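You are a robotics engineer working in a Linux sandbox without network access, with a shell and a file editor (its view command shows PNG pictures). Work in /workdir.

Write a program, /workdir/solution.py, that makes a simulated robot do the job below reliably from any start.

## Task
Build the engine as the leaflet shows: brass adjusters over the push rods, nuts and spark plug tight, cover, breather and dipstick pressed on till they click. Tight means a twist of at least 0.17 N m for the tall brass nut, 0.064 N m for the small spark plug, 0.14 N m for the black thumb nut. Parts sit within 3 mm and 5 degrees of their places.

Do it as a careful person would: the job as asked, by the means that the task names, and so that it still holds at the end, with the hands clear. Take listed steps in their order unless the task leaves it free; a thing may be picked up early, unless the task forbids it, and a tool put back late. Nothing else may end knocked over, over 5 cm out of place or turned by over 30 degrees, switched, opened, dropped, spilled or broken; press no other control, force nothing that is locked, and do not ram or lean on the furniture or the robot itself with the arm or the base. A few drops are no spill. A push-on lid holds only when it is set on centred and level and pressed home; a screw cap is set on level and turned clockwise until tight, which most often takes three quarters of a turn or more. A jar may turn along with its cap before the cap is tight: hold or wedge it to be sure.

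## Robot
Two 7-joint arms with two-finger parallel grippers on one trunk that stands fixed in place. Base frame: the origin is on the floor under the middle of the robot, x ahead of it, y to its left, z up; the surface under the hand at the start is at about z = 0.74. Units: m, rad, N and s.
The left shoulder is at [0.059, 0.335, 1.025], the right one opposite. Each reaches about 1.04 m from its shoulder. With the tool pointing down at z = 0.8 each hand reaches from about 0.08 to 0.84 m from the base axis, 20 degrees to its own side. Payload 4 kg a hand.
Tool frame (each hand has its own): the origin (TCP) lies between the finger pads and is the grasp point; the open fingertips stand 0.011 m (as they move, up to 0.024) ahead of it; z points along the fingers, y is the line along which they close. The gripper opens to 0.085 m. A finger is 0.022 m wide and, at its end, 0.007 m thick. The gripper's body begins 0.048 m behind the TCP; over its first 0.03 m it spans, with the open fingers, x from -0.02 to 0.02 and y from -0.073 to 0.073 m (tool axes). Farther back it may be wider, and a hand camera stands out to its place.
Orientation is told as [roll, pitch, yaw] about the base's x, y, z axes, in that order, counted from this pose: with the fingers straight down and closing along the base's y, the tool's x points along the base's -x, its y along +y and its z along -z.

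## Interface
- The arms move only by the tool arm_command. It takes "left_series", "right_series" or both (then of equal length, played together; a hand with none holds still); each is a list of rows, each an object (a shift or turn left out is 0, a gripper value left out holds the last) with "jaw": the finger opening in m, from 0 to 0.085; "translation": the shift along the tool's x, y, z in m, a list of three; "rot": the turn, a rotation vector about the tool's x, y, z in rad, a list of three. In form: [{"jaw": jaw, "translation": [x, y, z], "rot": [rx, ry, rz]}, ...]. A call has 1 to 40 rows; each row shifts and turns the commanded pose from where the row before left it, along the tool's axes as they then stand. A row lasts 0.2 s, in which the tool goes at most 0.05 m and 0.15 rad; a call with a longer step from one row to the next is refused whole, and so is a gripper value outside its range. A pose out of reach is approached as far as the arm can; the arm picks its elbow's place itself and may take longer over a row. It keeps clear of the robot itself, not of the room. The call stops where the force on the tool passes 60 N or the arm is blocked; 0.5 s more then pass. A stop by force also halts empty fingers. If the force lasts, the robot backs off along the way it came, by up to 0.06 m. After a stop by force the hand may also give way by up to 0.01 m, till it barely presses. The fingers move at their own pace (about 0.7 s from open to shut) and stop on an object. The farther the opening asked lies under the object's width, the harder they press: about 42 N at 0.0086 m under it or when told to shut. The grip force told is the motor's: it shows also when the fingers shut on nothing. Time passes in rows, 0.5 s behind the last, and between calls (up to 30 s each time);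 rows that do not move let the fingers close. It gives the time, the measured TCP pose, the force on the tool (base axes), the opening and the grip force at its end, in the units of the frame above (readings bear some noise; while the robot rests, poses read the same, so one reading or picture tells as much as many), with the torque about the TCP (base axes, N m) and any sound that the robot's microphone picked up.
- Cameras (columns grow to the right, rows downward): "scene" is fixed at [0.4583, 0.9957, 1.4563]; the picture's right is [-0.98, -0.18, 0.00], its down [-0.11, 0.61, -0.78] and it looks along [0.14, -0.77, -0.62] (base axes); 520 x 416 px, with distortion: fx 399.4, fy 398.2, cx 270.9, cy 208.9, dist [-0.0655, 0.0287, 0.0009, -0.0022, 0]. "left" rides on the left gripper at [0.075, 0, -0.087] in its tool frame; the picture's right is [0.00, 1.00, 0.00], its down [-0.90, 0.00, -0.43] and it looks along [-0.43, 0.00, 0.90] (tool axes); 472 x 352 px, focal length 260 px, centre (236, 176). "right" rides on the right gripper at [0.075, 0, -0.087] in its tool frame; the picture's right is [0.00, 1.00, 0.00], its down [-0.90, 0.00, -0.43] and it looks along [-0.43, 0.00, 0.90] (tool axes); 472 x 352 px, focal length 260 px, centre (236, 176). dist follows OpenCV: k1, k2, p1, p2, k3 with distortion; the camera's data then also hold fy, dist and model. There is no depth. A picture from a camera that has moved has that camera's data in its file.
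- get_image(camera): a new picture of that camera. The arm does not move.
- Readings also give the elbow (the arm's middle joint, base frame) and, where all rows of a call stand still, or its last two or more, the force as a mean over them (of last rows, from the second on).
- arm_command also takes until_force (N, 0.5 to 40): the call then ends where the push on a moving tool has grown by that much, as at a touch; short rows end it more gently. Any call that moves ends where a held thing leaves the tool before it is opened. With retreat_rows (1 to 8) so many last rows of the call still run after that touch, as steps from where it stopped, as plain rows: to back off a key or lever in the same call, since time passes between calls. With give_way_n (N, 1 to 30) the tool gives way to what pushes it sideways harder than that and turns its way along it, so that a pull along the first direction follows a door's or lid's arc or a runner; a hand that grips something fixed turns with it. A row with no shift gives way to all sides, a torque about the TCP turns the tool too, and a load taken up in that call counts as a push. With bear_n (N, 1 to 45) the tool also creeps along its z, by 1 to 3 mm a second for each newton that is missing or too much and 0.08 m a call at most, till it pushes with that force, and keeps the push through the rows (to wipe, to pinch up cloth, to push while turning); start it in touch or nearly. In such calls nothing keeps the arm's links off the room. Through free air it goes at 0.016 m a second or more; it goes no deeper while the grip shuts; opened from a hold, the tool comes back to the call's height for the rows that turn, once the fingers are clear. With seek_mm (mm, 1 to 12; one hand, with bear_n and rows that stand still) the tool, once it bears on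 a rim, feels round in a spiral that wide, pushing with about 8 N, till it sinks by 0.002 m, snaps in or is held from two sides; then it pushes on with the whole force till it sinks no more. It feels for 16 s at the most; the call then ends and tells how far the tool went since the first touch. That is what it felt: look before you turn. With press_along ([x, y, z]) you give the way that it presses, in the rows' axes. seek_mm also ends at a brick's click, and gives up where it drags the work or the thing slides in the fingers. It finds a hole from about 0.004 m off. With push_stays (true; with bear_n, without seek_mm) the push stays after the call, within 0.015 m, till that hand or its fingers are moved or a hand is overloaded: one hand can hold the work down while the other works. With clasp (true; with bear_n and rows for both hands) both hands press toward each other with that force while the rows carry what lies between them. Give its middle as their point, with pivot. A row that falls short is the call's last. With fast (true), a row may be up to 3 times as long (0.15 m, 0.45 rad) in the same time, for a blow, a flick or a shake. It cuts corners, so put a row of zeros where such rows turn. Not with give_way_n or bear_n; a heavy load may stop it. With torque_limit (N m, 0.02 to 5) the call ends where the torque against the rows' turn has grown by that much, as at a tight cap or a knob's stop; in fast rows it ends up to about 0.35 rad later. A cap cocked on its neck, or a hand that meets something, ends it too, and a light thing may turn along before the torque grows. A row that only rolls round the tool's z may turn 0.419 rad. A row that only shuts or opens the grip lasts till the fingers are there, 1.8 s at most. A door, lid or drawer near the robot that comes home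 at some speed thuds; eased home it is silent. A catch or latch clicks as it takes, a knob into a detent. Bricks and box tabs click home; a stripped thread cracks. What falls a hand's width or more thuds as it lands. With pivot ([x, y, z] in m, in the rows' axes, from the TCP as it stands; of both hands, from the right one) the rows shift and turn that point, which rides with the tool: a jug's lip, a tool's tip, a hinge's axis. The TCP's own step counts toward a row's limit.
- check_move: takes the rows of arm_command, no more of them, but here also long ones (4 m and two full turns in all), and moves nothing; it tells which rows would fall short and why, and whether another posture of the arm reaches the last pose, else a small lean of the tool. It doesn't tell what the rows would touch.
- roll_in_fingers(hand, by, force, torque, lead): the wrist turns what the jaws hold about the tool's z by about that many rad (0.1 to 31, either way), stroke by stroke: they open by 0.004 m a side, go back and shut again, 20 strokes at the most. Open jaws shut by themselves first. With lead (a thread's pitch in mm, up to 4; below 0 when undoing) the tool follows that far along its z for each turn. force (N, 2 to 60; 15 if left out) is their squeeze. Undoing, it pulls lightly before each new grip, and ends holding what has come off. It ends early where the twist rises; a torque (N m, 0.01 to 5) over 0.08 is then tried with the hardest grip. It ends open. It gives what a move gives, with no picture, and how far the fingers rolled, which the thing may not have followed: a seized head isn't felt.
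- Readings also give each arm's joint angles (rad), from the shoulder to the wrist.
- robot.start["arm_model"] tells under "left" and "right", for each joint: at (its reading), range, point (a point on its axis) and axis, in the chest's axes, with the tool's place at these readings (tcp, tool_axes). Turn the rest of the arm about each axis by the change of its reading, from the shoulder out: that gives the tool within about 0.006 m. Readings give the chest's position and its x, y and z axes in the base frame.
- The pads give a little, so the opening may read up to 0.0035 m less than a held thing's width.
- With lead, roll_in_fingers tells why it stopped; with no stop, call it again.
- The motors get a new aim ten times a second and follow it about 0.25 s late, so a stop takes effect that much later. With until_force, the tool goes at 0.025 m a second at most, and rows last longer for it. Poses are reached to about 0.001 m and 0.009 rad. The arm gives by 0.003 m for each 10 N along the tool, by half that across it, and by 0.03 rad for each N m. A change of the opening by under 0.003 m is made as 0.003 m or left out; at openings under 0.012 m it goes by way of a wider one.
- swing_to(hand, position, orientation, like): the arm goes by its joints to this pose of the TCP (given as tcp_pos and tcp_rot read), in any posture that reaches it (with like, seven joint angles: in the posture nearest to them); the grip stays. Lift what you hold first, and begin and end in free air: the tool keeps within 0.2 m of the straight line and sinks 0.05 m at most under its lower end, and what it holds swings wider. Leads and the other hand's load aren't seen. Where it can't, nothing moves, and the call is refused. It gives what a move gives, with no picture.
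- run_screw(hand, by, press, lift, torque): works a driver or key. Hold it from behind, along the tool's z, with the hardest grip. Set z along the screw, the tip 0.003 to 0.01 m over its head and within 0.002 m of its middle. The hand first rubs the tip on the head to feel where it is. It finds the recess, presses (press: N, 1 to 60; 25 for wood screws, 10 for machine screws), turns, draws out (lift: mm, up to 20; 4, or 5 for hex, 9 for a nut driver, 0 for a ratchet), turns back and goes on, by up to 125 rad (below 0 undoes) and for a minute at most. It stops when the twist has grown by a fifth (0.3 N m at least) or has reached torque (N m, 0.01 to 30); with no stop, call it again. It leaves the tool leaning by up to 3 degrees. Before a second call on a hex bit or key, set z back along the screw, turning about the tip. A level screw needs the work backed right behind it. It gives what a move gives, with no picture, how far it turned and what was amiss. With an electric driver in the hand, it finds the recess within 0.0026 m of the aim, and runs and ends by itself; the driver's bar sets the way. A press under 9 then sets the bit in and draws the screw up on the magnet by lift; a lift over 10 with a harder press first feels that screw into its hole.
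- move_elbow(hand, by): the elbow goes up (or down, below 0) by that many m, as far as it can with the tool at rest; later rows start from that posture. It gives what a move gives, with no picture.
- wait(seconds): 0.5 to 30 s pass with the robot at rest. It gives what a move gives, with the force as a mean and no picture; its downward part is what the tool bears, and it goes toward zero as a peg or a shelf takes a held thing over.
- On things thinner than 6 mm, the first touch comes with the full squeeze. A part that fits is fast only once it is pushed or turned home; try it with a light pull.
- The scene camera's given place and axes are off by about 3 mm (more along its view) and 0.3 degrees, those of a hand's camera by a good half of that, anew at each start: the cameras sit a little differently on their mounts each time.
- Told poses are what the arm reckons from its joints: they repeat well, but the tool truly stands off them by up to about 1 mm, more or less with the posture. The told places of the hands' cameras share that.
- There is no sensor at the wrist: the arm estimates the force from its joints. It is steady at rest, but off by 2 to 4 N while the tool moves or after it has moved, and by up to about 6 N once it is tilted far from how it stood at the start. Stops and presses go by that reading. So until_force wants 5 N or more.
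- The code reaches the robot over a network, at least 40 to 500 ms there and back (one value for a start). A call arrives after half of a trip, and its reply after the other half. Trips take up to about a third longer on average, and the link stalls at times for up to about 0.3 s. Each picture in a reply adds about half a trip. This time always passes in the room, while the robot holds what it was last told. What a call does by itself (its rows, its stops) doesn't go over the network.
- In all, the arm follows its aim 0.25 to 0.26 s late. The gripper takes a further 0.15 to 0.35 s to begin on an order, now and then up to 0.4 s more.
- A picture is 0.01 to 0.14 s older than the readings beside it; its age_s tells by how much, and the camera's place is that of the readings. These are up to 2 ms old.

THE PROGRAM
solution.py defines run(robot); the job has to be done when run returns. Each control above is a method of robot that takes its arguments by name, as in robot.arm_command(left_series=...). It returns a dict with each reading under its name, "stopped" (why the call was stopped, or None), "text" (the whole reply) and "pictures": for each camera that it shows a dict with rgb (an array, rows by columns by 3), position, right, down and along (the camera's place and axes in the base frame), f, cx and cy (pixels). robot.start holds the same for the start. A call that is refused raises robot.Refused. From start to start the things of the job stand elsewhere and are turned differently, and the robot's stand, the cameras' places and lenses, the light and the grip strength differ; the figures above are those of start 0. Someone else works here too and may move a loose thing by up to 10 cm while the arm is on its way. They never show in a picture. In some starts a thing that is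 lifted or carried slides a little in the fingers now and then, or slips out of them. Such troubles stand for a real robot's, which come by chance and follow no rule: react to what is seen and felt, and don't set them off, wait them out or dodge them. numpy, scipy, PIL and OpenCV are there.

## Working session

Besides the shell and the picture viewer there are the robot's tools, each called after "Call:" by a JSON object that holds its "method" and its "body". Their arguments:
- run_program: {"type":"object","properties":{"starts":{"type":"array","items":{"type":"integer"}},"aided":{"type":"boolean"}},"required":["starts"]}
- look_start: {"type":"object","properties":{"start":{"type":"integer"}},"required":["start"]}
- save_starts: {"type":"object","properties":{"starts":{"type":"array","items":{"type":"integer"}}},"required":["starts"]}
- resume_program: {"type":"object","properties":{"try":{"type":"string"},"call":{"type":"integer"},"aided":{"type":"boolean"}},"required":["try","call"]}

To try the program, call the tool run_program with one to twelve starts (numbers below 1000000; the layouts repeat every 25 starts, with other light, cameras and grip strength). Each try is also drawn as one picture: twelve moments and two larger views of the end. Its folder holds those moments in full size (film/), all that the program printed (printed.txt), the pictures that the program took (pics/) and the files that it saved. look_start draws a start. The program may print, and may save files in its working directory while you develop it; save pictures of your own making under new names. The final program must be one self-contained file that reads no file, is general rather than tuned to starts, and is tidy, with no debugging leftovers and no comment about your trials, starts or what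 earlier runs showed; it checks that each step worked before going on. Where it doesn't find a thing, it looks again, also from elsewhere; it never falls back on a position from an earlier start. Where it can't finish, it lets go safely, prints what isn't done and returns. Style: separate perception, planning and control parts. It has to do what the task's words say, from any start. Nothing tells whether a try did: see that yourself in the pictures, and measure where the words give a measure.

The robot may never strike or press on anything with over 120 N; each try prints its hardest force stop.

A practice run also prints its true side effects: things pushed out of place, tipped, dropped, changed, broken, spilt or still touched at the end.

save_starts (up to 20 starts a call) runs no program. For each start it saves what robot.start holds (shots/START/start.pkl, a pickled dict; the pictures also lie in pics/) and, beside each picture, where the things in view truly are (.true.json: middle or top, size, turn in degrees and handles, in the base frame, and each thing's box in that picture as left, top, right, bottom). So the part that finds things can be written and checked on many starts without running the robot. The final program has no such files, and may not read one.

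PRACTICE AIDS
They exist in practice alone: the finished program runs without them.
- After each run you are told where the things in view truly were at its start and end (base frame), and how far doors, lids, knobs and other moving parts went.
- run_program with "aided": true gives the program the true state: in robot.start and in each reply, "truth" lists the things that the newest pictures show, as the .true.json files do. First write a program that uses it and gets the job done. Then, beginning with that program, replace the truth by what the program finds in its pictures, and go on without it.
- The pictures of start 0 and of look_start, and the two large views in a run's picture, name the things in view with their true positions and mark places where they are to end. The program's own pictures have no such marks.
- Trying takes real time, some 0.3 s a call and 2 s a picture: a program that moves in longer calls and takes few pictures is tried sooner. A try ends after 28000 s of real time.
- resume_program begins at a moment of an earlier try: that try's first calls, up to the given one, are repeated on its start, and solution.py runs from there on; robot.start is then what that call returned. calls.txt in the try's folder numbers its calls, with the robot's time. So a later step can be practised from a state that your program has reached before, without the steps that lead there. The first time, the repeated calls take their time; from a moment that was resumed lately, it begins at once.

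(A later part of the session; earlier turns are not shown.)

View /tmp/s.png

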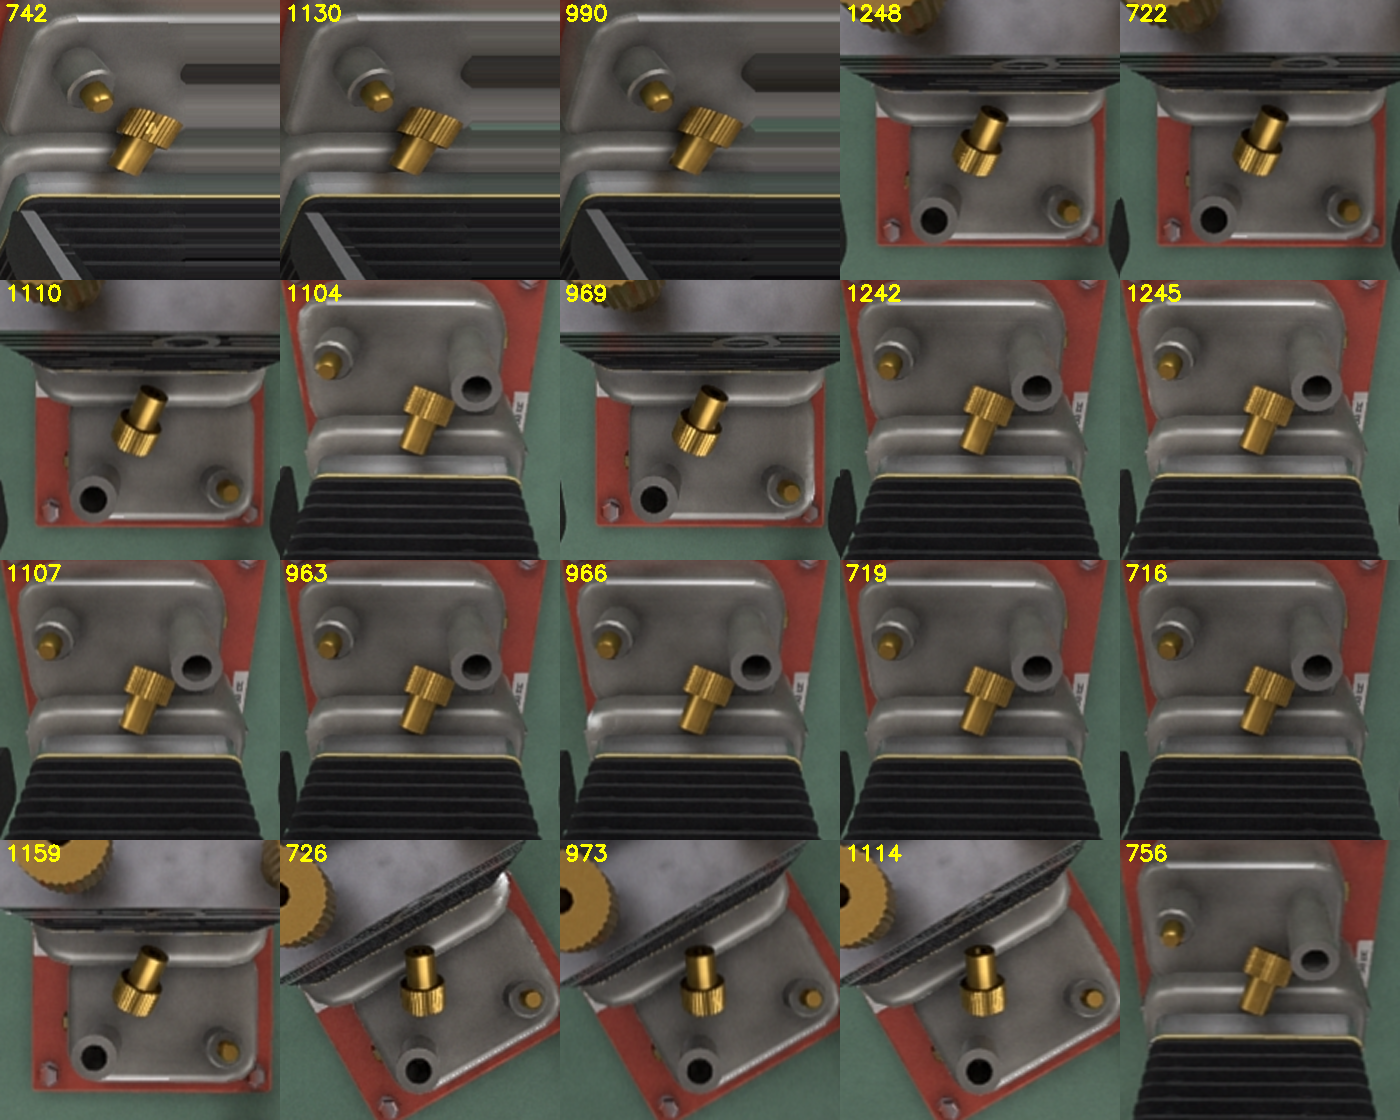

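```bash
cd /workdir; sed -n 165,180p src/40_vision.py; sed -n '/def identify/,$p' src/40_vision.py | head -50; sed -n 1,244p src/20_shapes.py; sed -n 1,30p src/30_parts.py
```

```text
    pose: np.ndarray
    edges: float
    colours: float
    lead: float = 1.0

    @property
    def score(self):
        return math.sqrt(max(self.edges, 0) * self.colours)


class View:
    """What some pictures show between the things that are known to be there."""

    def __init__(self, pictures, things=()):
        self.pictures, self.things = list(pictures), list(things)

    def identify(self, part, rough, reach):
        """A sighting of the part within reach of the rough pose, which may be the wrong way round."""
        spin = min(reach / part.radius, 0.4)
        best, *others = sorted((self.settle(part, guess, reach, spin) for guess in part.look_alikes(rough)),
                               key=lambda sighting: -sighting.score)
        return replace(best, lead=best.score - others[0].score) if others else best


class Camera:
    """A hand's camera. It sits a little off the place that its pictures tell, and has a colour cast."""

    def __init__(self):
        self.told_mount = self.mount = CAMERA_MOUNT
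        self.mat_tint = np.array([-0.22, -0.18, 4.8])
        self.calibrated = False

    def calibrate(self, shots, tools):
        """Learns the mat's tint from shots that show mostly mat, taken from these tool poses,
        and the true mount from how the open fingers show in them."""
        view = View(Picture(shot) for shot in shots)
        self.mat_tint = np.median([picture.tints()[:, :picture.size[1] // 2] for picture in view.pictures], (0, 2, 3))
        told = [apply(inverse(tool), picture.eye) for tool, picture in zip(tools, view.pictures)]
        self.told_mount = pose(np.mean(told, 0), CAMERA_MOUNT[:3, :3])
        for picture in view.pictures:
            picture.stand_at(CAMERA_MOUNT)
        shifts = grid([9 * MM] * 3, 0.75 * MM)
        scores = sum(picture.edge_scores(OPEN_PADS, np.eye(4), shifts)[0] for picture in view.pictures)
        pads = view.fit(OPEN_PADS, shift(*shifts[scores.argmax()]), [20 * MM] * 3 + [0.002] * 3,
                        reaches=(2, 1.5, 1.5, 1.5))
        self.mount, self.calibrated = inverse(pads) @ CAMERA_MOUNT, True

    def picture(self, shot, opening):
        picture = Picture(shot)
        tool = picture.camera @ inverse(self.told_mount)
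        picture.stand_at(tool @ self.mount)
        picture.mat_tint, picture.gripper = self.mat_tint, Thing(fingers(round(opening / MM)), tool)
        return picture


def sight_load(picture, load):
    """A sighting, in the tool's frame, of the load. It may sit a little off between the pads,
    or its weight may have slid it further, either as it was lifted or as it hangs now."""
    view, tool, part = View([picture]), picture.gripper.pose, load.shape
    slides = [unit(down * [1, 0, 1]) * k * MM for down in (load.down, -tool[2, :3]) for k in range(3, 11)]
    offsets = np.vstack([grid((2 * MM, 0, 2 * MM), MM), slides])
    shifts, lengths = offsets @ tool[:3, :3].T, np.linalg.norm(offsets, axis=1) / MM
    edges = view.scores(part, tool @ load.pose, shifts)[0]
    best = np.argmax(edges - np.minimum(0.06 * lengths, 0.17 + 0.008 * lengths))
    freedom = (0.5 * MM, 0.1 * MM, 0.5 * MM, 0.001, 0.003, 0.001)
    seen = view.fit(part, shift(*shifts[best]) @ tool @ load.pose, freedom, about=tool @ shift(*load.pinch))


# =============================================================================
# Shapes: what the camera looks for and what the hand keeps clear of.
# =============================================================================

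# Ranges of log(red / green), log(blue / green) and log(green), each less that of the mat.
COLOURS = {"mat": ((-0.1, 0.11), (-0.12, 0.1), (-0.9, 0.6)),
           "metal": ((0.14, 0.36), (0.03, 0.28), (-1.5, 9)),
           "mirror": ((-0.1, 9), (-0.14, 0.3), (-1.5, 9)),
           "black": ((0.09, 0.42), (-0.05, 0.32), (-9, -0.4)),
           "slate": ((0.13, 0.31), (0.08, 0.3), (-0.7, -0.1)),
           "white": ((0.15, 0.36), (0, 0.24), (-0.3, 9)),
           "yellow": ((0.26, 0.63), (-9, -0.2), (-9, 9)),
           "olive": ((0, 0.63), (-9, -0.16), (-9, 9)),
           "wood": ((0.35, 0.58), (-0.4, -0.1), (-0.7, 0.3)),
           "copper": ((0.6, 1.0), (-0.65, -0.18), (-9, 9)),
           "red": ((0.6, 9), (-0.17, 0.35), (-9, 9)),
           "blue": ((-9, 0.1), (0.28, 9), (-9, 9))}
COLOUR_NUMBERS = {name: number for number, name in enumerate(COLOURS)}
# Steep faces of steel and brass mirror what is round them, and so take on these colours.
STEEP_COLOURS = np.array([COLOUR_NUMBERS[{"metal": "mirror", "yellow": "olive"}.get(name, name)] for name in COLOURS])


def rounded_outline(half, corner):
    """The corners, anticlockwise, of a rectangle with rounded corners; a circle at most."""
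    angles = (np.arange(24) + 0.5) * math.pi / 12
    spokes = np.stack([np.cos(angles), np.sin(angles)], 1)
    if corner == 0:
        return np.sign(spokes[::6]) * half
    return np.sign(spokes) * (np.array(half) - corner) + spokes * corner


def along_outline(outline, spacing):
    """Evenly spread points on a closed outline, with the direction that it runs there."""
    sides = np.roll(outline, -1, 0) - outline
    ends = np.cumsum(np.linalg.norm(sides, axis=1))
    count = max(10, round(ends[-1] / spacing))
    runs = (np.arange(count) + 0.5) * ends[-1] / count
    side = np.searchsorted(ends, runs)
    tangents = unit(sides[side])
    return np.roll(outline, -1, 0)[side] - tangents * (ends[side] - runs)[:, None], tangents


def lifted(flat, z=0.0):
    return np.column_stack([flat, np.broadcast_to(z, len(flat))])


class Solid:
    """A prism along its own z with a rounded rectangle as its section. Sizes are given in mm.

    edges names those that show well: t(op rim), b(ottom rim) and s(ides). With no height
    it is a hole or a mark on a face that looks up.
    """

    def __init__(self, xs, ys, zs, corner=0.0, colour=None, edges="tbs", frame=np.eye(4)):
        bounds = np.array([xs, ys, zs], float) * MM
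        self.frame = frame @ shift(*bounds.mean(1))
        self.to_local = inverse(self.frame)
        self.half = (bounds[:, 1] - bounds[:, 0]) / 2
        self.corner, self.colour, self.edges = corner * MM, colour, edges
        self.outline = rounded_outline(self.half[:2], self.corner)
        sides = unit(np.roll(self.outline, -1, 0) - self.outline)
        self.normals = np.vstack([np.cross(lifted(sides), UP), UP, -UP])
        self.offsets = np.r_[np.sum(self.normals[:-2, :2] * self.outline, 1), self.half[2], self.half[2]]
        self.corners = apply(self.frame, np.vstack([lifted(self.outline, z) for z in (self.half[2], -self.half[2])]))

    def distance(self, points):
        """How far the points lie outside; below 0 inside."""
        beyond = np.abs(apply(self.to_local, points)) - self.half
        flat = beyond[..., :2] + self.corner
        aside = (np.linalg.norm(np.maximum(flat, 0), axis=-1) + np.minimum(flat.max(-1), 0)
                 - self.corner)
        above = beyond[..., 2]
        return (np.hypot(np.maximum(aside, 0), np.maximum(above, 0))
                + np.minimum(np.maximum(aside, above), 0))

    def hides(self, points, eye):
        """Which of the points it hides from the eye."""
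        inside = self.offsets - 0.25 * MM
        start = apply(self.to_local, points) @ self.normals.T - inside
        end = apply(self.to_local, eye) @ self.normals.T - inside
        with np.errstate(divide="ignore", invalid="ignore"):
            crossing = start / (start - end)
        enters = np.where(start > 0, np.where(end < 0, crossing, 2.0), 0.0).max(1)
        leaves = np.where((start <= 0) & (end > 0), crossing, 1.0).min(1)
        return enters < leaves

    def edge_samples(self, spacing):
        """Rows of point, tangent and the normals of the two faces that meet there, and
        whether the edge is a crease, which shows inside the silhouette too."""
        rows = []
        points, tangents = along_outline(self.outline, spacing)
        outward = np.cross(lifted(tangents), UP)
        for name, side in (("t", 1), ("b", -1)):
            if name in self.edges:
                cap = np.tile(UP * side, (len(points), 1))
                rows.append([lifted(points, side * self.half[2]), lifted(tangents),
                             outward if self.half[2] else cap, cap, np.ones(len(points), bool)])
        if "s" in self.edges:
            count, walls = max(1, round(2 * self.half[2] / spacing)), self.normals[:-2]
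            for z in ((np.arange(count) + 0.5) * 2 / count - 1) * self.half[2]:
                rows.append([lifted(self.outline, z), np.tile(UP, (len(walls), 1)), walls,
                             np.roll(walls, 1, 0), np.zeros(len(walls), bool)])
        return [[apply(self.frame, row[0])] + [v @ self.frame[:3, :3].T for v in row[1:4]] + [row[4]]
                for row in rows]

    def face_samples(self, spacing, inset=0.0):
        """Points spread over the surface, at least inset from its edges, and their normals."""
        def spread(half):
            count = max(2, math.ceil(2 * (half - inset) / spacing) + 1)
            return np.linspace(-1, 1, count) * max(half - inset, 0)
        rim, tangents = along_outline(self.outline, spacing)
        points = [lifted(rim, z) for z in spread(self.half[2])] if self.half[2] > inset else []
        normals = [np.cross(lifted(tangents), UP)] * len(points)
        grid = np.array(list(itertools.product(spread(self.half[0]), spread(self.half[1]))))
        grid = grid[(grid @ self.normals[:-2, :2].T <= self.offsets[:-2] - inset + 1e-6).all(1)]
        grid = np.vstack([grid, [[0, 0]]])
        for side in (1, -1) if self.half[2] else (1,):
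            points.append(lifted(grid, side * self.half[2]))
            normals.append(np.tile(UP * side, (len(grid), 1)))
        return apply(self.frame, np.vstack(points)), np.vstack(normals) @ self.frame[:3, :3].T


def rod(diameter, zs, x=0.0, y=0.0, **looks):
    radius = diameter / 2
    return Solid((x - radius, x + radius), (y - radius, y + radius), zs, radius, **looks)


def hole(diameter, z, x=0.0, y=0.0, **looks):
    return rod(diameter, (z, z), x, y, edges="t", **looks)


class Shape:
    """Solids that make up one thing, with samples of its edges and faces."""

    def __init__(self, *solids, spacing=1.5):
        self.solids, self.spacing = solids, spacing * MM
        self.bodies = [solid for solid in solids if solid.half[2] > 0]
        self.hull = np.vstack([body.corners for body in self.bodies])
        self.middle = (self.hull.min(0) + self.hull.max(0)) / 2
        self.radius = np.linalg.norm(self.hull - self.middle, axis=1).max()

    @cached_property
    def edges(self):
        rows = [row for solid in self.solids for row in solid.edge_samples(self.spacing)]
        return [np.concatenate(column) for column in zip(*rows)]

    @cached_property
    def skin(self):
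        return np.vstack([body.face_samples(2.5 * MM)[0] for body in self.bodies])

    @cached_property
    def patches(self):
        """Points on the faces of known colour, with their normals and colours."""
        rows = []
        for solid in filter(lambda solid: solid.colour, self.solids):
            points, normals = solid.face_samples(1.5 * self.spacing, inset=0.8 * self.spacing)
            rows.append((points, normals, np.full(len(points), COLOUR_NUMBERS[solid.colour])))
        points, normals, colours = (np.concatenate(column) for column in zip(*rows))
        bare = self.distance(points + MM * normals) > 0.5 * MM
        for opening in filter(lambda solid: not solid.half[2] and not solid.colour, self.solids):
            bare &= opening.distance(points) > 0.5 * self.spacing
        return points[bare], normals[bare], colours[bare]

    def distance(self, points):
        return np.min([body.distance(points) for body in self.bodies], 0)

    def hides(self, points, eye):
        """Which of the points it hides from the eye."""
        hidden = np.zeros(len(points), bool)
        behind = np.flatnonzero(passes_near(points, eye, self.middle, self.radius))
        for body in self.bodies if len(behind) else ():
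            near = behind[passes_near(points[behind], eye, body.frame[:3, 3], np.linalg.norm(body.half))]
            if len(near):
                hidden[near] |= body.hides(points[near], eye)
        return hidden

    def visible_edges(self, eye):
        """The edge points that show from the eye, and their tangents."""
        points, tangents, first, second, crease = self.edges
        facing = [np.sum(normals * (eye - points), 1) > 0 for normals in (first, second)]
        shown = np.flatnonzero(np.where(crease, facing[0] | facing[1], facing[0] ^ facing[1]))
        shown = shown[~self.hides(points[shown], eye)]
        return points[shown], tangents[shown]

    def visible_patches(self, place, eye, most=60):
        """Some of its coloured points that face the eye when it is at this pose, and their colours."""
        points, normals, colours = self.patches
        eye = apply(inverse(place), eye)
        facing = some_of(np.flatnonzero(np.sum(normals * unit(eye - points), 1) > 0.4), 4 * most)
        shown = some_of(facing[~self.hides(points[facing], eye)], most)
        steep = normals[shown] @ place[2, :3] < 0.4
        return apply(place, points[shown]), np.where(steep, STEEP_COLOURS[colours[shown]], colours[shown])


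def passes_near(points, eye, centre, radius):
    """Which of the lines from the eye to the points touch the sphere."""
    rays = points - eye
    shares = np.clip(rays @ (centre - eye) / np.einsum("ij,ij->i", rays, rays), 0, 1)
    misses = rays * shares[:, None] - (centre - eye)
    return np.einsum("ij,ij->i", misses, misses) < radius ** 2


def some_of(items, most):
    """At most so many of the items, spread over them without falling into their rhythm."""
    if len(items) <= most:
        return items
    return items[(np.arange(most) * 0.618034 % 1 * len(items)).astype(int)]


@dataclass(eq=False)
class Thing:
    """A shape at a pose."""
    shape: Shape
    pose: np.ndarray

    def distance(self, points):
        return self.shape.distance(apply(inverse(self.pose), points))

    def hides(self, points, eye):
        to_local = inverse(self.pose)
        return self.shape.hides(apply(to_local, points), apply(to_local, eye))

    @property
    def middle(self):
        return apply(self.pose, self.shape.middle)

    @property
    def lowest(self):
        return apply(self.pose, self.shape.hull)[:, 2].min()

    def is_like(self, other):
        """Whether the other is of the same kind and in much the same place."""
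        reach = 5 * MM + self.shape.radius / 2
        return other.shape is self.shape and math.dist(self.middle[:2], other.middle[:2]) < reach


@dataclass(eq=False)
class Load(Thing):
    """A thing in the fingers, with the point that they pinch and the way that was down
    when they took it, all in the tool's frame."""
    pinch: np.ndarray
    down: np.ndarray


# --- The kit. A part's frame has its origin under the middle of its bore or axis, and lies
# --- parallel to the engine's once the part is fitted: z up, the push rods toward -x.

TABLE = 0.74
STUDS = [(x, y) for x in (30, -30) for y in (40, -40)]
VALVE_LINES = (10.5, -10.5)
ROCKER_STUD, PLUG_HOLE, OIL_TUBE, NIPPLE = (-22, 0), (30, 0), (-32, -108), (30, -108)


ROUND = 24  # the symmetry of a round part
UPRIGHT, LYING, UPSIDE_DOWN = np.eye(4), turn(y=-math.pi / 2), turn(x=math.pi)
ON_ANY_SIDE = (UPRIGHT, LYING, turn(y=math.pi / 2), turn(x=math.pi / 2), turn(x=-math.pi / 2), UPSIDE_DOWN)


class Part(Shape):
    """A named shape. symmetry counts the turns about z that leave it as it was; a reversible one
    is the same end for end. attitudes are the ways that it can lie, the usual one first.
    Lying, it may also tip by some angle onto its foot."""

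    def __init__(self, name, *solids, spacing=1.2, symmetry=1, reversible=False, attitudes=(UPRIGHT,), tips=0.0):
        super().__init__(*solids, spacing=spacing)
        self.name, self.symmetry, self.reversible = name, symmetry, reversible
        self.rests = [self._resting(attitude) for attitude in attitudes]
        self.lying = [self._resting(turn(y=angle) @ LYING) for angle in (0, tips)] if tips else []
        ends = (UPRIGHT, shift(z=2 * self.middle[2]) @ UPSIDE_DOWN)[:1 + reversible]
        self.symmetries = np.array([end @ turn(z=2 * math.pi * k / symmetry) for end in ends for k in range(symmetry)])

    def _resting(self, attitude):
```

```bash
cd /workdir; export OMP_NUM_THREADS=1; ls -d runs/*/state0.pkl | cut -d/ -f2 | tr '\n' ' '; grep -h "get_acquainted" runs/056_start17/log.txt | grep -o "cam follower \[[^]]*\]"; grep "review -> cam follower\|reconsider" runs/056_start*/log.txt | cut -c1-170; grep -h "reconsider -> True" runs/*/log.txt | sed 's/.*True //' | sort | cut -c1-120
```

```text
034_start25 035_start0 035_start102 035_start104 037_start0 037_start106 037_start107 037_start111 038_start0 038_start101 038_start106 038_start111 039_start103 039_start105 039_start108 039_start110 040_start102 040_start104 040_start107 040_start109 043_start127 043_start129 043_start132 043_start134 046_start0 046_start126 046_start202 046_start204 050_start0 050_start111 050_start135 050_start231 056_start17 056_start42 059_start20 060_start20 061_start20 061_start3 062_start107 062_start11 062_start20 cam follower [425.8 112.3 740.0]
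cam follower [631.4 68.4 746.0]
runs/056_start17/log.txt:  53   143   review -> cam follower lead 1.00 moved [0.6 0.1 0. ] 0deg score 0.61 T[0.3 0.4 0. ] tilt 0/0
runs/056_start17/log.txt:  56   147    review -> cam follower lead 1.00 moved [-1.4 -0.1  0. ] 0deg score 0.82 T[-1.   0.3  0. ] tilt 0/0
runs/056_start17/log.txt:  81   191   review -> cam follower lead 1.00 moved [1.  0.4 0. ] 0deg score 0.78 T[ 1.4 -0.2 -0. ] tilt 0/0
runs/056_start17/log.txt:  84   194    review -> cam follower lead 1.00 moved [-0. -0.  0.] 0deg score 0.79 T[ 1.4 -0.2 -0. ] tilt 0/0
runs/056_start17/log.txt:  99   224   review -> cam follower lead 1.00 moved [-1.6 -0.6  0. ] 0deg score 0.50 T[-0.6  0.4  0. ] tilt 0/0
runs/056_start17/log.txt: 102   227    review -> cam follower lead 1.00 moved [1.1 0.4 0. ] 0deg score 0.67 T[0.5 0.8 0. ] tilt 0/0
runs/056_start42/log.txt:  53   139   review -> cam follower lead 1.00 moved [-0.6  0.2  0. ] 0deg score 0.52 T[-0.   1.3  0. ] tilt 0/0
runs/056_start42/log.txt:  56   142    review -> cam follower lead 1.00 moved [-0.4 -0.7  0. ] 0deg score 0.88 T[-0.4  0.6  0. ] tilt 0/0
runs/056_start42/log.txt:  87   196   review -> cam follower lead 1.00 moved [-1.  -0.6  0. ] 0deg score 0.77 T[-0.1 -0.4 -0. ] tilt 0/0
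runs/056_start42/log.txt:  90   200    review -> cam follower lead 1.00 moved [1.8 0.2 0. ] 0deg score 0.75 T[ 1.7 -0.2 -0. ] tilt 0/0
runs/056_start42/log.txt: 108   241   review -> cam follower lead 1.00 moved [-0.1 -0.7  0. ] 0deg score 0.44 T[0.9 0.3 0. ] tilt 0/0
runs/056_start42/log.txt: 113   254    review -> cam follower lead 1.00 moved [-0.6 -0.3  0. ] 0deg score 0.67 T[ 0.3 -0.   0. ] tilt 0/0
barrel [135.0 75.3 815.3] moved [-18.6   3.2   9.7] score 0.49 T[-180.1  -44.4   10.7] tilt 90/102
barrel [172.1 285.3 740.0] moved [-9.8 -7.6  0. ] score 0.80 T[ 0.8 -0.3  0. ] tilt 0/0
barrel [172.2 285.8 740.0] moved [ 2.7 -0.1  0. ] score 0.81 T[ 1.  -0.8  0. ] tilt 0/0
barrel [172.5 286.3 740.0] moved [2.6 0.5 0. ] score 0.81 T[ 1.3 -0.3  0. ] tilt 0/0
barrel [172.7 286.6 740.0] moved [2.6 0.5 0. ] score 0.80 T[ 0.5 -0.1  0. ] tilt 0/0
barrel [211.8 18.0 785.9] moved [ 6.6 -5.4 24.9] score 0.40 T[-137.2  158.4   -0.1] tilt 90/90
barrel [290.4 -20.5 740.0] moved [ 0.2 -0.3  0. ] score 0.85 T[-0.6  1.1  0. ] tilt 0/0
barrel [302.1 -161.5 785.9] moved [-0.8  7.4  0. ] score 0.73 T[-0.4 -0.5 -0.1] tilt 90/90
barrel [305.3 77.8 799.9] moved [-0.5  0.   0. ] score 0.70 T[ 0.7  0.5 -0.1] tilt 90/90
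barrel [306.3 117.2 799.9] moved [-0.9  0.9  0. ] score 0.74 T[-0.8  0.  -0.1] tilt 90/90
barrel [354.0 -131.6 791.9] moved [-8.7 -6.2 -1. ] score 0.73 T[ 0.6 -0.5 -0.1] tilt 90/90
barrel [363.8 103.2 791.9] moved [ 7.4 -6.8 -1. ] score 0.67 T[-0.4  0.4 -0.1] tilt 90/90
barrel [381.2 -120.5 740.0] moved [0.  0.5 0. ] score 0.83 T[ 0.6 -0.   0. ] tilt 0/0
barrel [400.8 -140.5 785.9] moved [-0.1 -0.3  0. ] score 0.73 T[ 0.2 -0.5 -0.1] tilt 90/90
barrel [415.6 466.1 740.0] moved [-0.2 -0.5  0. ] score 0.86 T[-0.2 -0.2  0. ] tilt 0/0
barrel [429.7 -165.7 799.9] moved [-1.5  0.4  0. ] score 0.73 T[-0.5  0.5 -0.1] tilt 90/90
barrel [432.3 328.7 740.0] moved [-0.5 -0.9  0. ] score 0.86 T[ 0.3 -0.6  0. ] tilt 0/0
barrel [449.1 184.6 740.0] moved [-0.5 -0.5  0. ] score 0.86 T[-0.7 -0.4  0. ] tilt 0/0
barrel [563.6 118.0 746.2] moved [ 14.3 -68.7   6.2] score 0.50 T[ -6.9 -71.6 -94.8] tilt 29/0
barrel [605.1 229.7 746.0] moved [32.6 55.4 -0.2] score 0.44 T[ 31.6  42.1 -96. ] tilt 29/0
barrel [616.6 182.6 746.0] moved [ 52.8 -14.2   0. ] score 0.41 T[  39.4    5.6 -101. ] tilt 30/0
barrel [658.6 260.2 746.7] moved [ 3.  -1.3  6.5] score 0.82 T[0.7 0.3 0.5] tilt 173/7
base gasket [428.3 0.8 740.0] moved [ -1.6  -2.2 -12. ] score 0.91 T[ 0.3 -0.2 -0.2] tilt 0/0
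base gasket [464.0 -212.5 740.0] moved [ -1.7  -1.3 -12. ] score 0.90 T[ 0.1 -0.5 -0.2] tilt 0/0
base gasket [695.9 334.0 752.0] moved [0.2 0.3 0. ] score 0.91 T[-0.1 -0.1 -0.2] tilt 0/0
base gasket [705.0 332.4 752.0] moved [-0.4 -0.5  0. ] score 0.91 T[-0.   0.1 -0.2] tilt 0/0
base gasket [709.1 430.4 752.0] moved [-0.4  0.2  0. ] score 0.89 T[ 0.1 -0.8 -0.2] tilt 0/0
base gasket [722.2 275.9 744.9] moved [-0.3  1.3 -7. ] score 0.91 T[ 0.3  0.2 -0.2] tilt 2/2
base gasket [723.5 151.8 744.2] moved [ 0.   0.6 -7.3] score 0.91 T[1.  0.7 0.5] tilt 4/4
brass nut [341.7 -78.6 747.1] moved [-0.5 -0.1  0. ] score 0.74 T[0.1 0.3 0.7] tilt 76/76
brass nut [353.0 -39.2 750.9] moved [-0.4  0.7  0. ] score 0.66 T[-0.3 -0.1 -0.1] tilt 90/90
brass nut [355.5 -109.0 750.9] moved [0. 0. 0.] score 0.73 T[ 0.3 -0.4 -0.1] tilt 90/90
brass nut [383.4 2.5 750.9] moved [-1.3  0.7  0.2] score 0.72 T[-0.5  0.2 -0.1] tilt 90/90
brass nut [420.3 -120.8 750.9] moved [-1.7 -0.4  0.2] score 0.66 T[-0.7 -0.4 -0.1] tilt 90/90
brass nut [441.2 112.8 747.1] moved [-0.5 -0.2  0. ] score 0.76 T[ 0.1 -0.5  0.7] tilt 78/76
brass nut [443.1 -309.8 750.9] moved [-0.2  0.2  0. ] score 0.75 T[ 0.1 -0.1 -0.1] tilt 90/90
brass nut [472.1 14.5 750.9] moved [-0.7  0.6  0. ] score 0.76 T[-0.2  0.  -0.1] tilt 90/90
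brass nut [614.0 -294.3 750.9] moved [ 0.2 -0.5  0. ] score 0.74 T[ 0.3 -1.6 -0.1] tilt 90/90
brass nut [616.0 -313.8 747.1] moved [0.2 0.2 0. ] score 0.69 T[0.1 0.7 0.7] tilt 76/76
brass nut [711.3 -433.0 747.1] moved [-0.4  0.2  0. ] score 0.65 T[-0.3  0.7  0.7] tilt 78/76
breather [344.4 298.0 740.0] moved [ 0.  -0.4  0. ] score 0.83 T[-0.6  0.   0.6] tilt 0/0
breather [359.1 258.4 740.0] moved [ 0.4 -0.4  0. ] score 0.86 
breather [399.8 179.8 740.0] moved [ 0.2 -0.8  0. ] score 0.85 T[-0.2  0.8  0.6] tilt 0/0
cam follower [400.4 61.8 749.2] moved [ 5.6 -0.6 -6.6] score 0.68 T[1.  0.  1.4] tilt 90/97
cam follower [424.4 67.3 745.8] moved [-9.6 -2.1 -8.2] score 0.66 T[ 0.6 -0.4 -0.2] tilt 90/90
cam follower [475.8 70.8 745.8] moved [-4.   4.7 -8.2] score 0.60 T[ 0.3 -0.  -0.2] tilt 90/90
cam follower [496.0 55.7 752.0] moved [-13.9  26.2  -8. ] score 0.56 T[-30.7 -40.3 -65. ] tilt 1/90
cam follower [496.1 47.0 740.0] moved [0. 0. 0.] score 0.53 T[-30.9 -64.  -63. ] tilt 1/0
cam follower [496.8 53.7 752.0] moved [-3.6 26.4  0.2] score 0.59 T[-29.9 -42.3 -65. ] tilt 1/90
cam follower [501.9 60.0 746.1] moved [ 9.8 14.7 -0.1] score 0.75 T[-22.6 -50.7 -57.1] tilt 1/11
cam follower [541.1 115.6 751.8] moved [-3.9 -1.9 -8.4] score 0.57 T[-35.6 -58.4 -65.2] tilt 1/90
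cam follower [545.0 117.0 752.0] moved [-0.6  5.  -8.2] score 0.58 T[-32.3 -57.  -65. ] tilt 1/90
cam follower [546.6 108.1 752.0] moved [ 1.8 18.7 -8.2] score 0.63 T[-29.5 -37.9 -65. ] tilt 1/90
cam follower [546.8 174.8 752.0] moved [ 1.6 -5.  -8.2] score 0.67 T[-29.8  28.8 -65. ] tilt 1/90
cam follower [546.9 180.7 750.6] moved [ -1.6   0.7 -12.2] score 0.69 T[-29.9  34.5 -69. ] tilt 1/100
cam follower [549.6 62.9 825.8] moved [-2.8 -1.2 -8.2] score 0.63 T[ 0.6  2.  -0.2] tilt 89/90
cam follower [551.6 67.6 825.8] moved [-1.1 -1.4 -8.2] score 0.64 T[ 0.8  0.5 -0.2] tilt 90/90
cam follower [557.9 93.8 746.0] moved [ 9.2 -6.5 -0.2] score 0.62 T[-99.1 145.8   6. ] tilt 0/0
cam follower [575.9 -23.2 746.0] moved [19.5 14.7  0. ] score 0.85 T[-62.1 -32.2   8. ] tilt 90/0
cam follower [594.3 -25.0 751.8] moved [ 7.7 11.7  0. ] score 0.98 T[  53.4 -133.5  -65.2] tilt 1/90
cam follower [633.8 23.3 755.8] moved [-5.1 10.7  9.8] score 0.41 T[-192.9  -67.4   23.8] tilt 90/2
cam follower [639.7 -5.5 751.8] moved [ 2.3 -4.6 -8.2] score 0.65 T[-0.2 -0.7 -0.2] tilt 90/90
cam follower [687.1 -165.3 747.9] moved [ -6.5 -30.7 -10.6] score 0.59 T[  48.9 -188.3   -5.1] tilt 90/94
cam follower [697.7 -143.3 753.0] moved [  7.4 -19.8  -3.1] score 0.56 T[-128.3 -220.4    8.4] tilt 90/84
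cam follower [706.5 -221.0 749.3] moved [-8.7  1.5 -8.2] score 0.62 T[-122.8 -298.2    3.3] tilt 90/90
cam follower [709.2 -179.3 749.3] moved [10.9 21.8 -8.2] score 0.45 T[  57.2 -188.8   -2.7] tilt 90/90
cam follower [710.8 -42.0 745.8] moved [ 0.3 -5.2 -8.2] score 0.63 T[ 0.8 -0.3 -0.2] tilt 90/90
cam follower [817.0 -72.9 745.8] moved [ 5.  -6.3 -8.2] score 0.59 T[-0.3  0.3 -0.2] tilt 90/90
cylinder head [606.5 544.8 740.0] moved [0.6 0.7 0. ] score 0.81 T[0.7 0.6 0.5] tilt 0/0
cylinder head [647.6 388.2 751.3] moved [ 4.8 -1.5 12. ] score 0.41 T[14.   2.4 24.5] tilt 147/13
dipstick [369.3 92.2 749.6] moved [-0.6  0.8  0. ] score 0.72 T[-0.4 -0.6  0.6] tilt 90/90
dipstick [411.3 213.2 749.6] moved [ 0.7 -0.7  0. ] score 0.77 
dipstick [418.3 -343.2 749.6] moved [0. 0. 0.] score 0.75 T[-1.3 -0.4  0.6] tilt 90/90
dipstick [551.8 -145.6 749.6] moved [-0.7 -0.1  0. ] score 0.74 
head gasket [385.6 22.7 740.0] moved [-0.9  0.8  0. ] score 0.88 T[ 0.6  0.6 -0.2] tilt 0/0
head gasket [385.7 22.7 740.0] moved [0.1 0.  0. ] score 0.89 T[ 0.7  0.6 -0.2] tilt 0/0
head gasket [385.9 24.1 740.0] moved [0.2 1.3 0. ] score 0.89 T[-0.1  0.9 -0.2] tilt 0/0
head gasket [386.5 21.8 740.0] moved [-0.5  1.7  0. ] score 0.88 T[ 0.5  0.7 -0.2] tilt 0/0
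head gasket [388.2 21.5 740.0] moved [1.2 1.4 0. ] score 0.87 T[ 0.2  1.4 -0.2] tilt 0/0
head gasket [388.5 21.4 740.0] moved [ 0.2 -0.   0. ] score 0.88 T[-0.5  1.4 -0.2] tilt 0/0
head gasket [389.5 21.6 740.0] moved [1.  0.1 0. ] score 0.88 T[ 0.5  1.5 -0.2] tilt 0/0
head gasket [390.2 21.5 740.0] moved [ 0.8 -0.1  0. ] score 0.88 T[ 0.2  1.4 -0.2] tilt 0/0
head gasket [391.2 21.4 740.0] moved [ 1.  -0.1  0. ] score 0.88 T[ 0.2  1.3 -0.2] tilt 0/0
head gasket [392.4 21.8 740.0] moved [1.2 0.4 0. ] score 0.88 T[ 0.4  0.7 -0.2] tilt 0/0
head gasket [393.7 21.5 740.0] moved [ 1.3 -0.2  0. ] score 0.88 T[-0.3  1.5 -0.2] tilt 0/0
head gasket [727.4 382.0 751.5] moved [-0.4  0.4 -0.2] score 0.83 T[-0.4  0.4 -0.5] tilt 7/7
rocker [262.3 -210.4 746.1] moved [-4.4  2.6 -2.4] score 0.58 T[ 0.4  0.5 -0.1] tilt 69/69
rocker [303.4 -141.8 754.4] moved [-0.5 -1.5  0. ] score 0.57 T[ 0.5 -0.5  0.4] tilt 90/90
rocker [326.6 111.5 754.4] moved [ 0.6 -0.4  0. ] score 0.58 T[ 0.6 -0.4  0.4] tilt 90/90
rocker [340.9 119.6 772.3] moved [-0.   0.2  0. ] score 0.64 T[-0.1 -0.1  0.2] tilt 180/180
rocker [341.1 119.6 772.3] moved [ 1.1 -0.1  0. ] score 0.64 T[ 0.1 -0.1  0.2] tilt 180/180
rocker [367.2 -8.6 754.4] moved [ 1.2 -0.5  0. ] score 0.61 T[ 0.2 -0.5  0.4] tilt 90/90
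rocker [372.1 -133.6 754.4] moved [0.1 0.5 0. ] score 0.60 T[1.1 0.5 0.4] tilt 90/90
rocker [378.9 59.0 740.0] moved [-0.8 -1.1  0. ] score 0.64 T[-0.8 -0.1  0.2] tilt 0/0
rocker [379.0 59.7 740.0] moved [-0.2 -0.7  0. ] score 0.63 T[-0.5 -0.5  0.2] tilt 0/0
rocker [392.3 74.9 754.4] moved [0.1 0.7 0. ] score 0.58 T[0.1 0.7 0.4] tilt 90/90
rocker [400.4 60.6 740.0] moved [ 0.2 -0.9  0. ] score 0.62 T[ 0.2 -0.3  0.2] tilt 0/0
rocker [400.6 60.7 772.3] moved [0.4 0.6 0. ] score 0.67 T[0.4 0.6 0.2] tilt 180/180
rocker [400.7 60.7 772.3] moved [ 0.3 -0.7  0. ] score 0.69 T[0.5 0.5 0.2] tilt 180/180
rocker [406.3 -84.7 746.1] moved [0.2 0.4 0. ] score 0.57 T[ 0.9  0.6 -0.1] tilt 69/69
rocker [426.4 191.4 754.4] moved [ 0.4 -0.4  0. ] score 0.57 T[ 0.4 -0.4  0.4] tilt 90/90
rocker [428.4 7.9 746.1] moved [0. 0. 0.] score 0.56 T[ 0.4  0.2 -0.1] tilt 69/69
rocker [442.1 -138.9 740.0] moved [-0.7 -0.2  0. ] score 0.65 T[-0.1 -0.1  0.2] tilt 0/0
rocker [478.9 26.8 776.1] moved [-2.4  3.9  4.3] score 0.67 T[-0.2 -0.1 -0.5] tilt 166/167
rocker [558.8 -83.7 740.0] moved [-0.2  0.1  0. ] score 0.65 T[-0.1 -0.5  0.2] tilt 0/0
rocker cover [241.5 -136.5 785.0] moved [ 0.3 -1.8  0. ] score 0.86 T[-0.5  0.5  0.5] tilt 180/180
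rocker cover [374.6 -66.9 740.0] moved [0.1 1.1 0. ] score 0.91 T[-0.4  0.1  0.5] tilt 0/0
rocker cover [481.3 268.8 785.0] moved [ 1.1 -4.   0. ] score 0.89 T[ 0.3 -0.2  0.5] tilt 180/180
rocker cover [513.9 -216.0 740.0] moved [ 0.2 -0.   0. ] score 0.91 T[-0.1 -1.   0.5] tilt 0/0
rocker cover [556.6 -137.9 763.7] moved [0.4 0.5 1.2] score 0.54 T[-7.6 -2.4 -7.3] tilt 135/90
spark plug [283.5 350.6 746.7] moved [ -3.6 -42.1   4.4] score 0.60 T[-24.6 522.6 -20.8] tilt 0/80
spark plug [342.2 124.2 749.5] moved [-0.5  0.2  0. ] score 0.57 T[-0.5 -0.3 -0.2] tilt 93/93
spark plug [370.2 -125.9 749.5] moved [0.5 0.9 0. ] score 0.57 T[ 0.2 -0.8 -0.2] tilt 93/93
spark plug [476.6 -109.6 749.5] moved [-1.6 -1.2  0. ] score 0.59 T[ 0.3 -1.  -0.2] tilt 93/93
thumb nut [319.6 159.2 740.0] moved [-0.4  0.2  0. ] score 0.75 T[-0.4  0.2  0. ] tilt 0/0
thumb nut [320.8 -256.3 740.0] moved [-0.   0.1  0. ] score 0.75 T[ 0.8 -0.3  0. ] tilt 0/0
thumb nut [434.3 -184.6 740.0] moved [-1.1  0.5  0. ] score 0.77 T[0.3 0.4 0. ] tilt 0/0
thumb nut [434.4 -184.6 740.0] moved [-0.9  0.1  0. ] score 0.77 T[0.4 0.4 0. ] tilt 0/0
thumb nut [434.5 -24.7 750.8] moved [-28.5 -11.8   0. ] score 0.51 T[-0.2 -2.   3.8] tilt 0/90
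thumb nut [434.6 -184.7 740.0] moved [-0.7  0.1  0. ] score 0.77 T[0.6 0.3 0. ] tilt 0/0
thumb nut [440.4 -19.1 740.0] moved [-13.7 -16.9  -3.8] score 0.75 T[ 0.4 -1.1  0. ] tilt 0/0
thumb nut [449.2 89.3 740.0] moved [-0.4  0.5  0. ] score 0.74 T[ 0.2 -0.7  0. ] tilt 0/0
thumb nut [602.5 207.3 756.8] moved [ 23.9 -22.2   3.8] score 0.70 T[161.3 232.2   9.8] tilt 0/90
```

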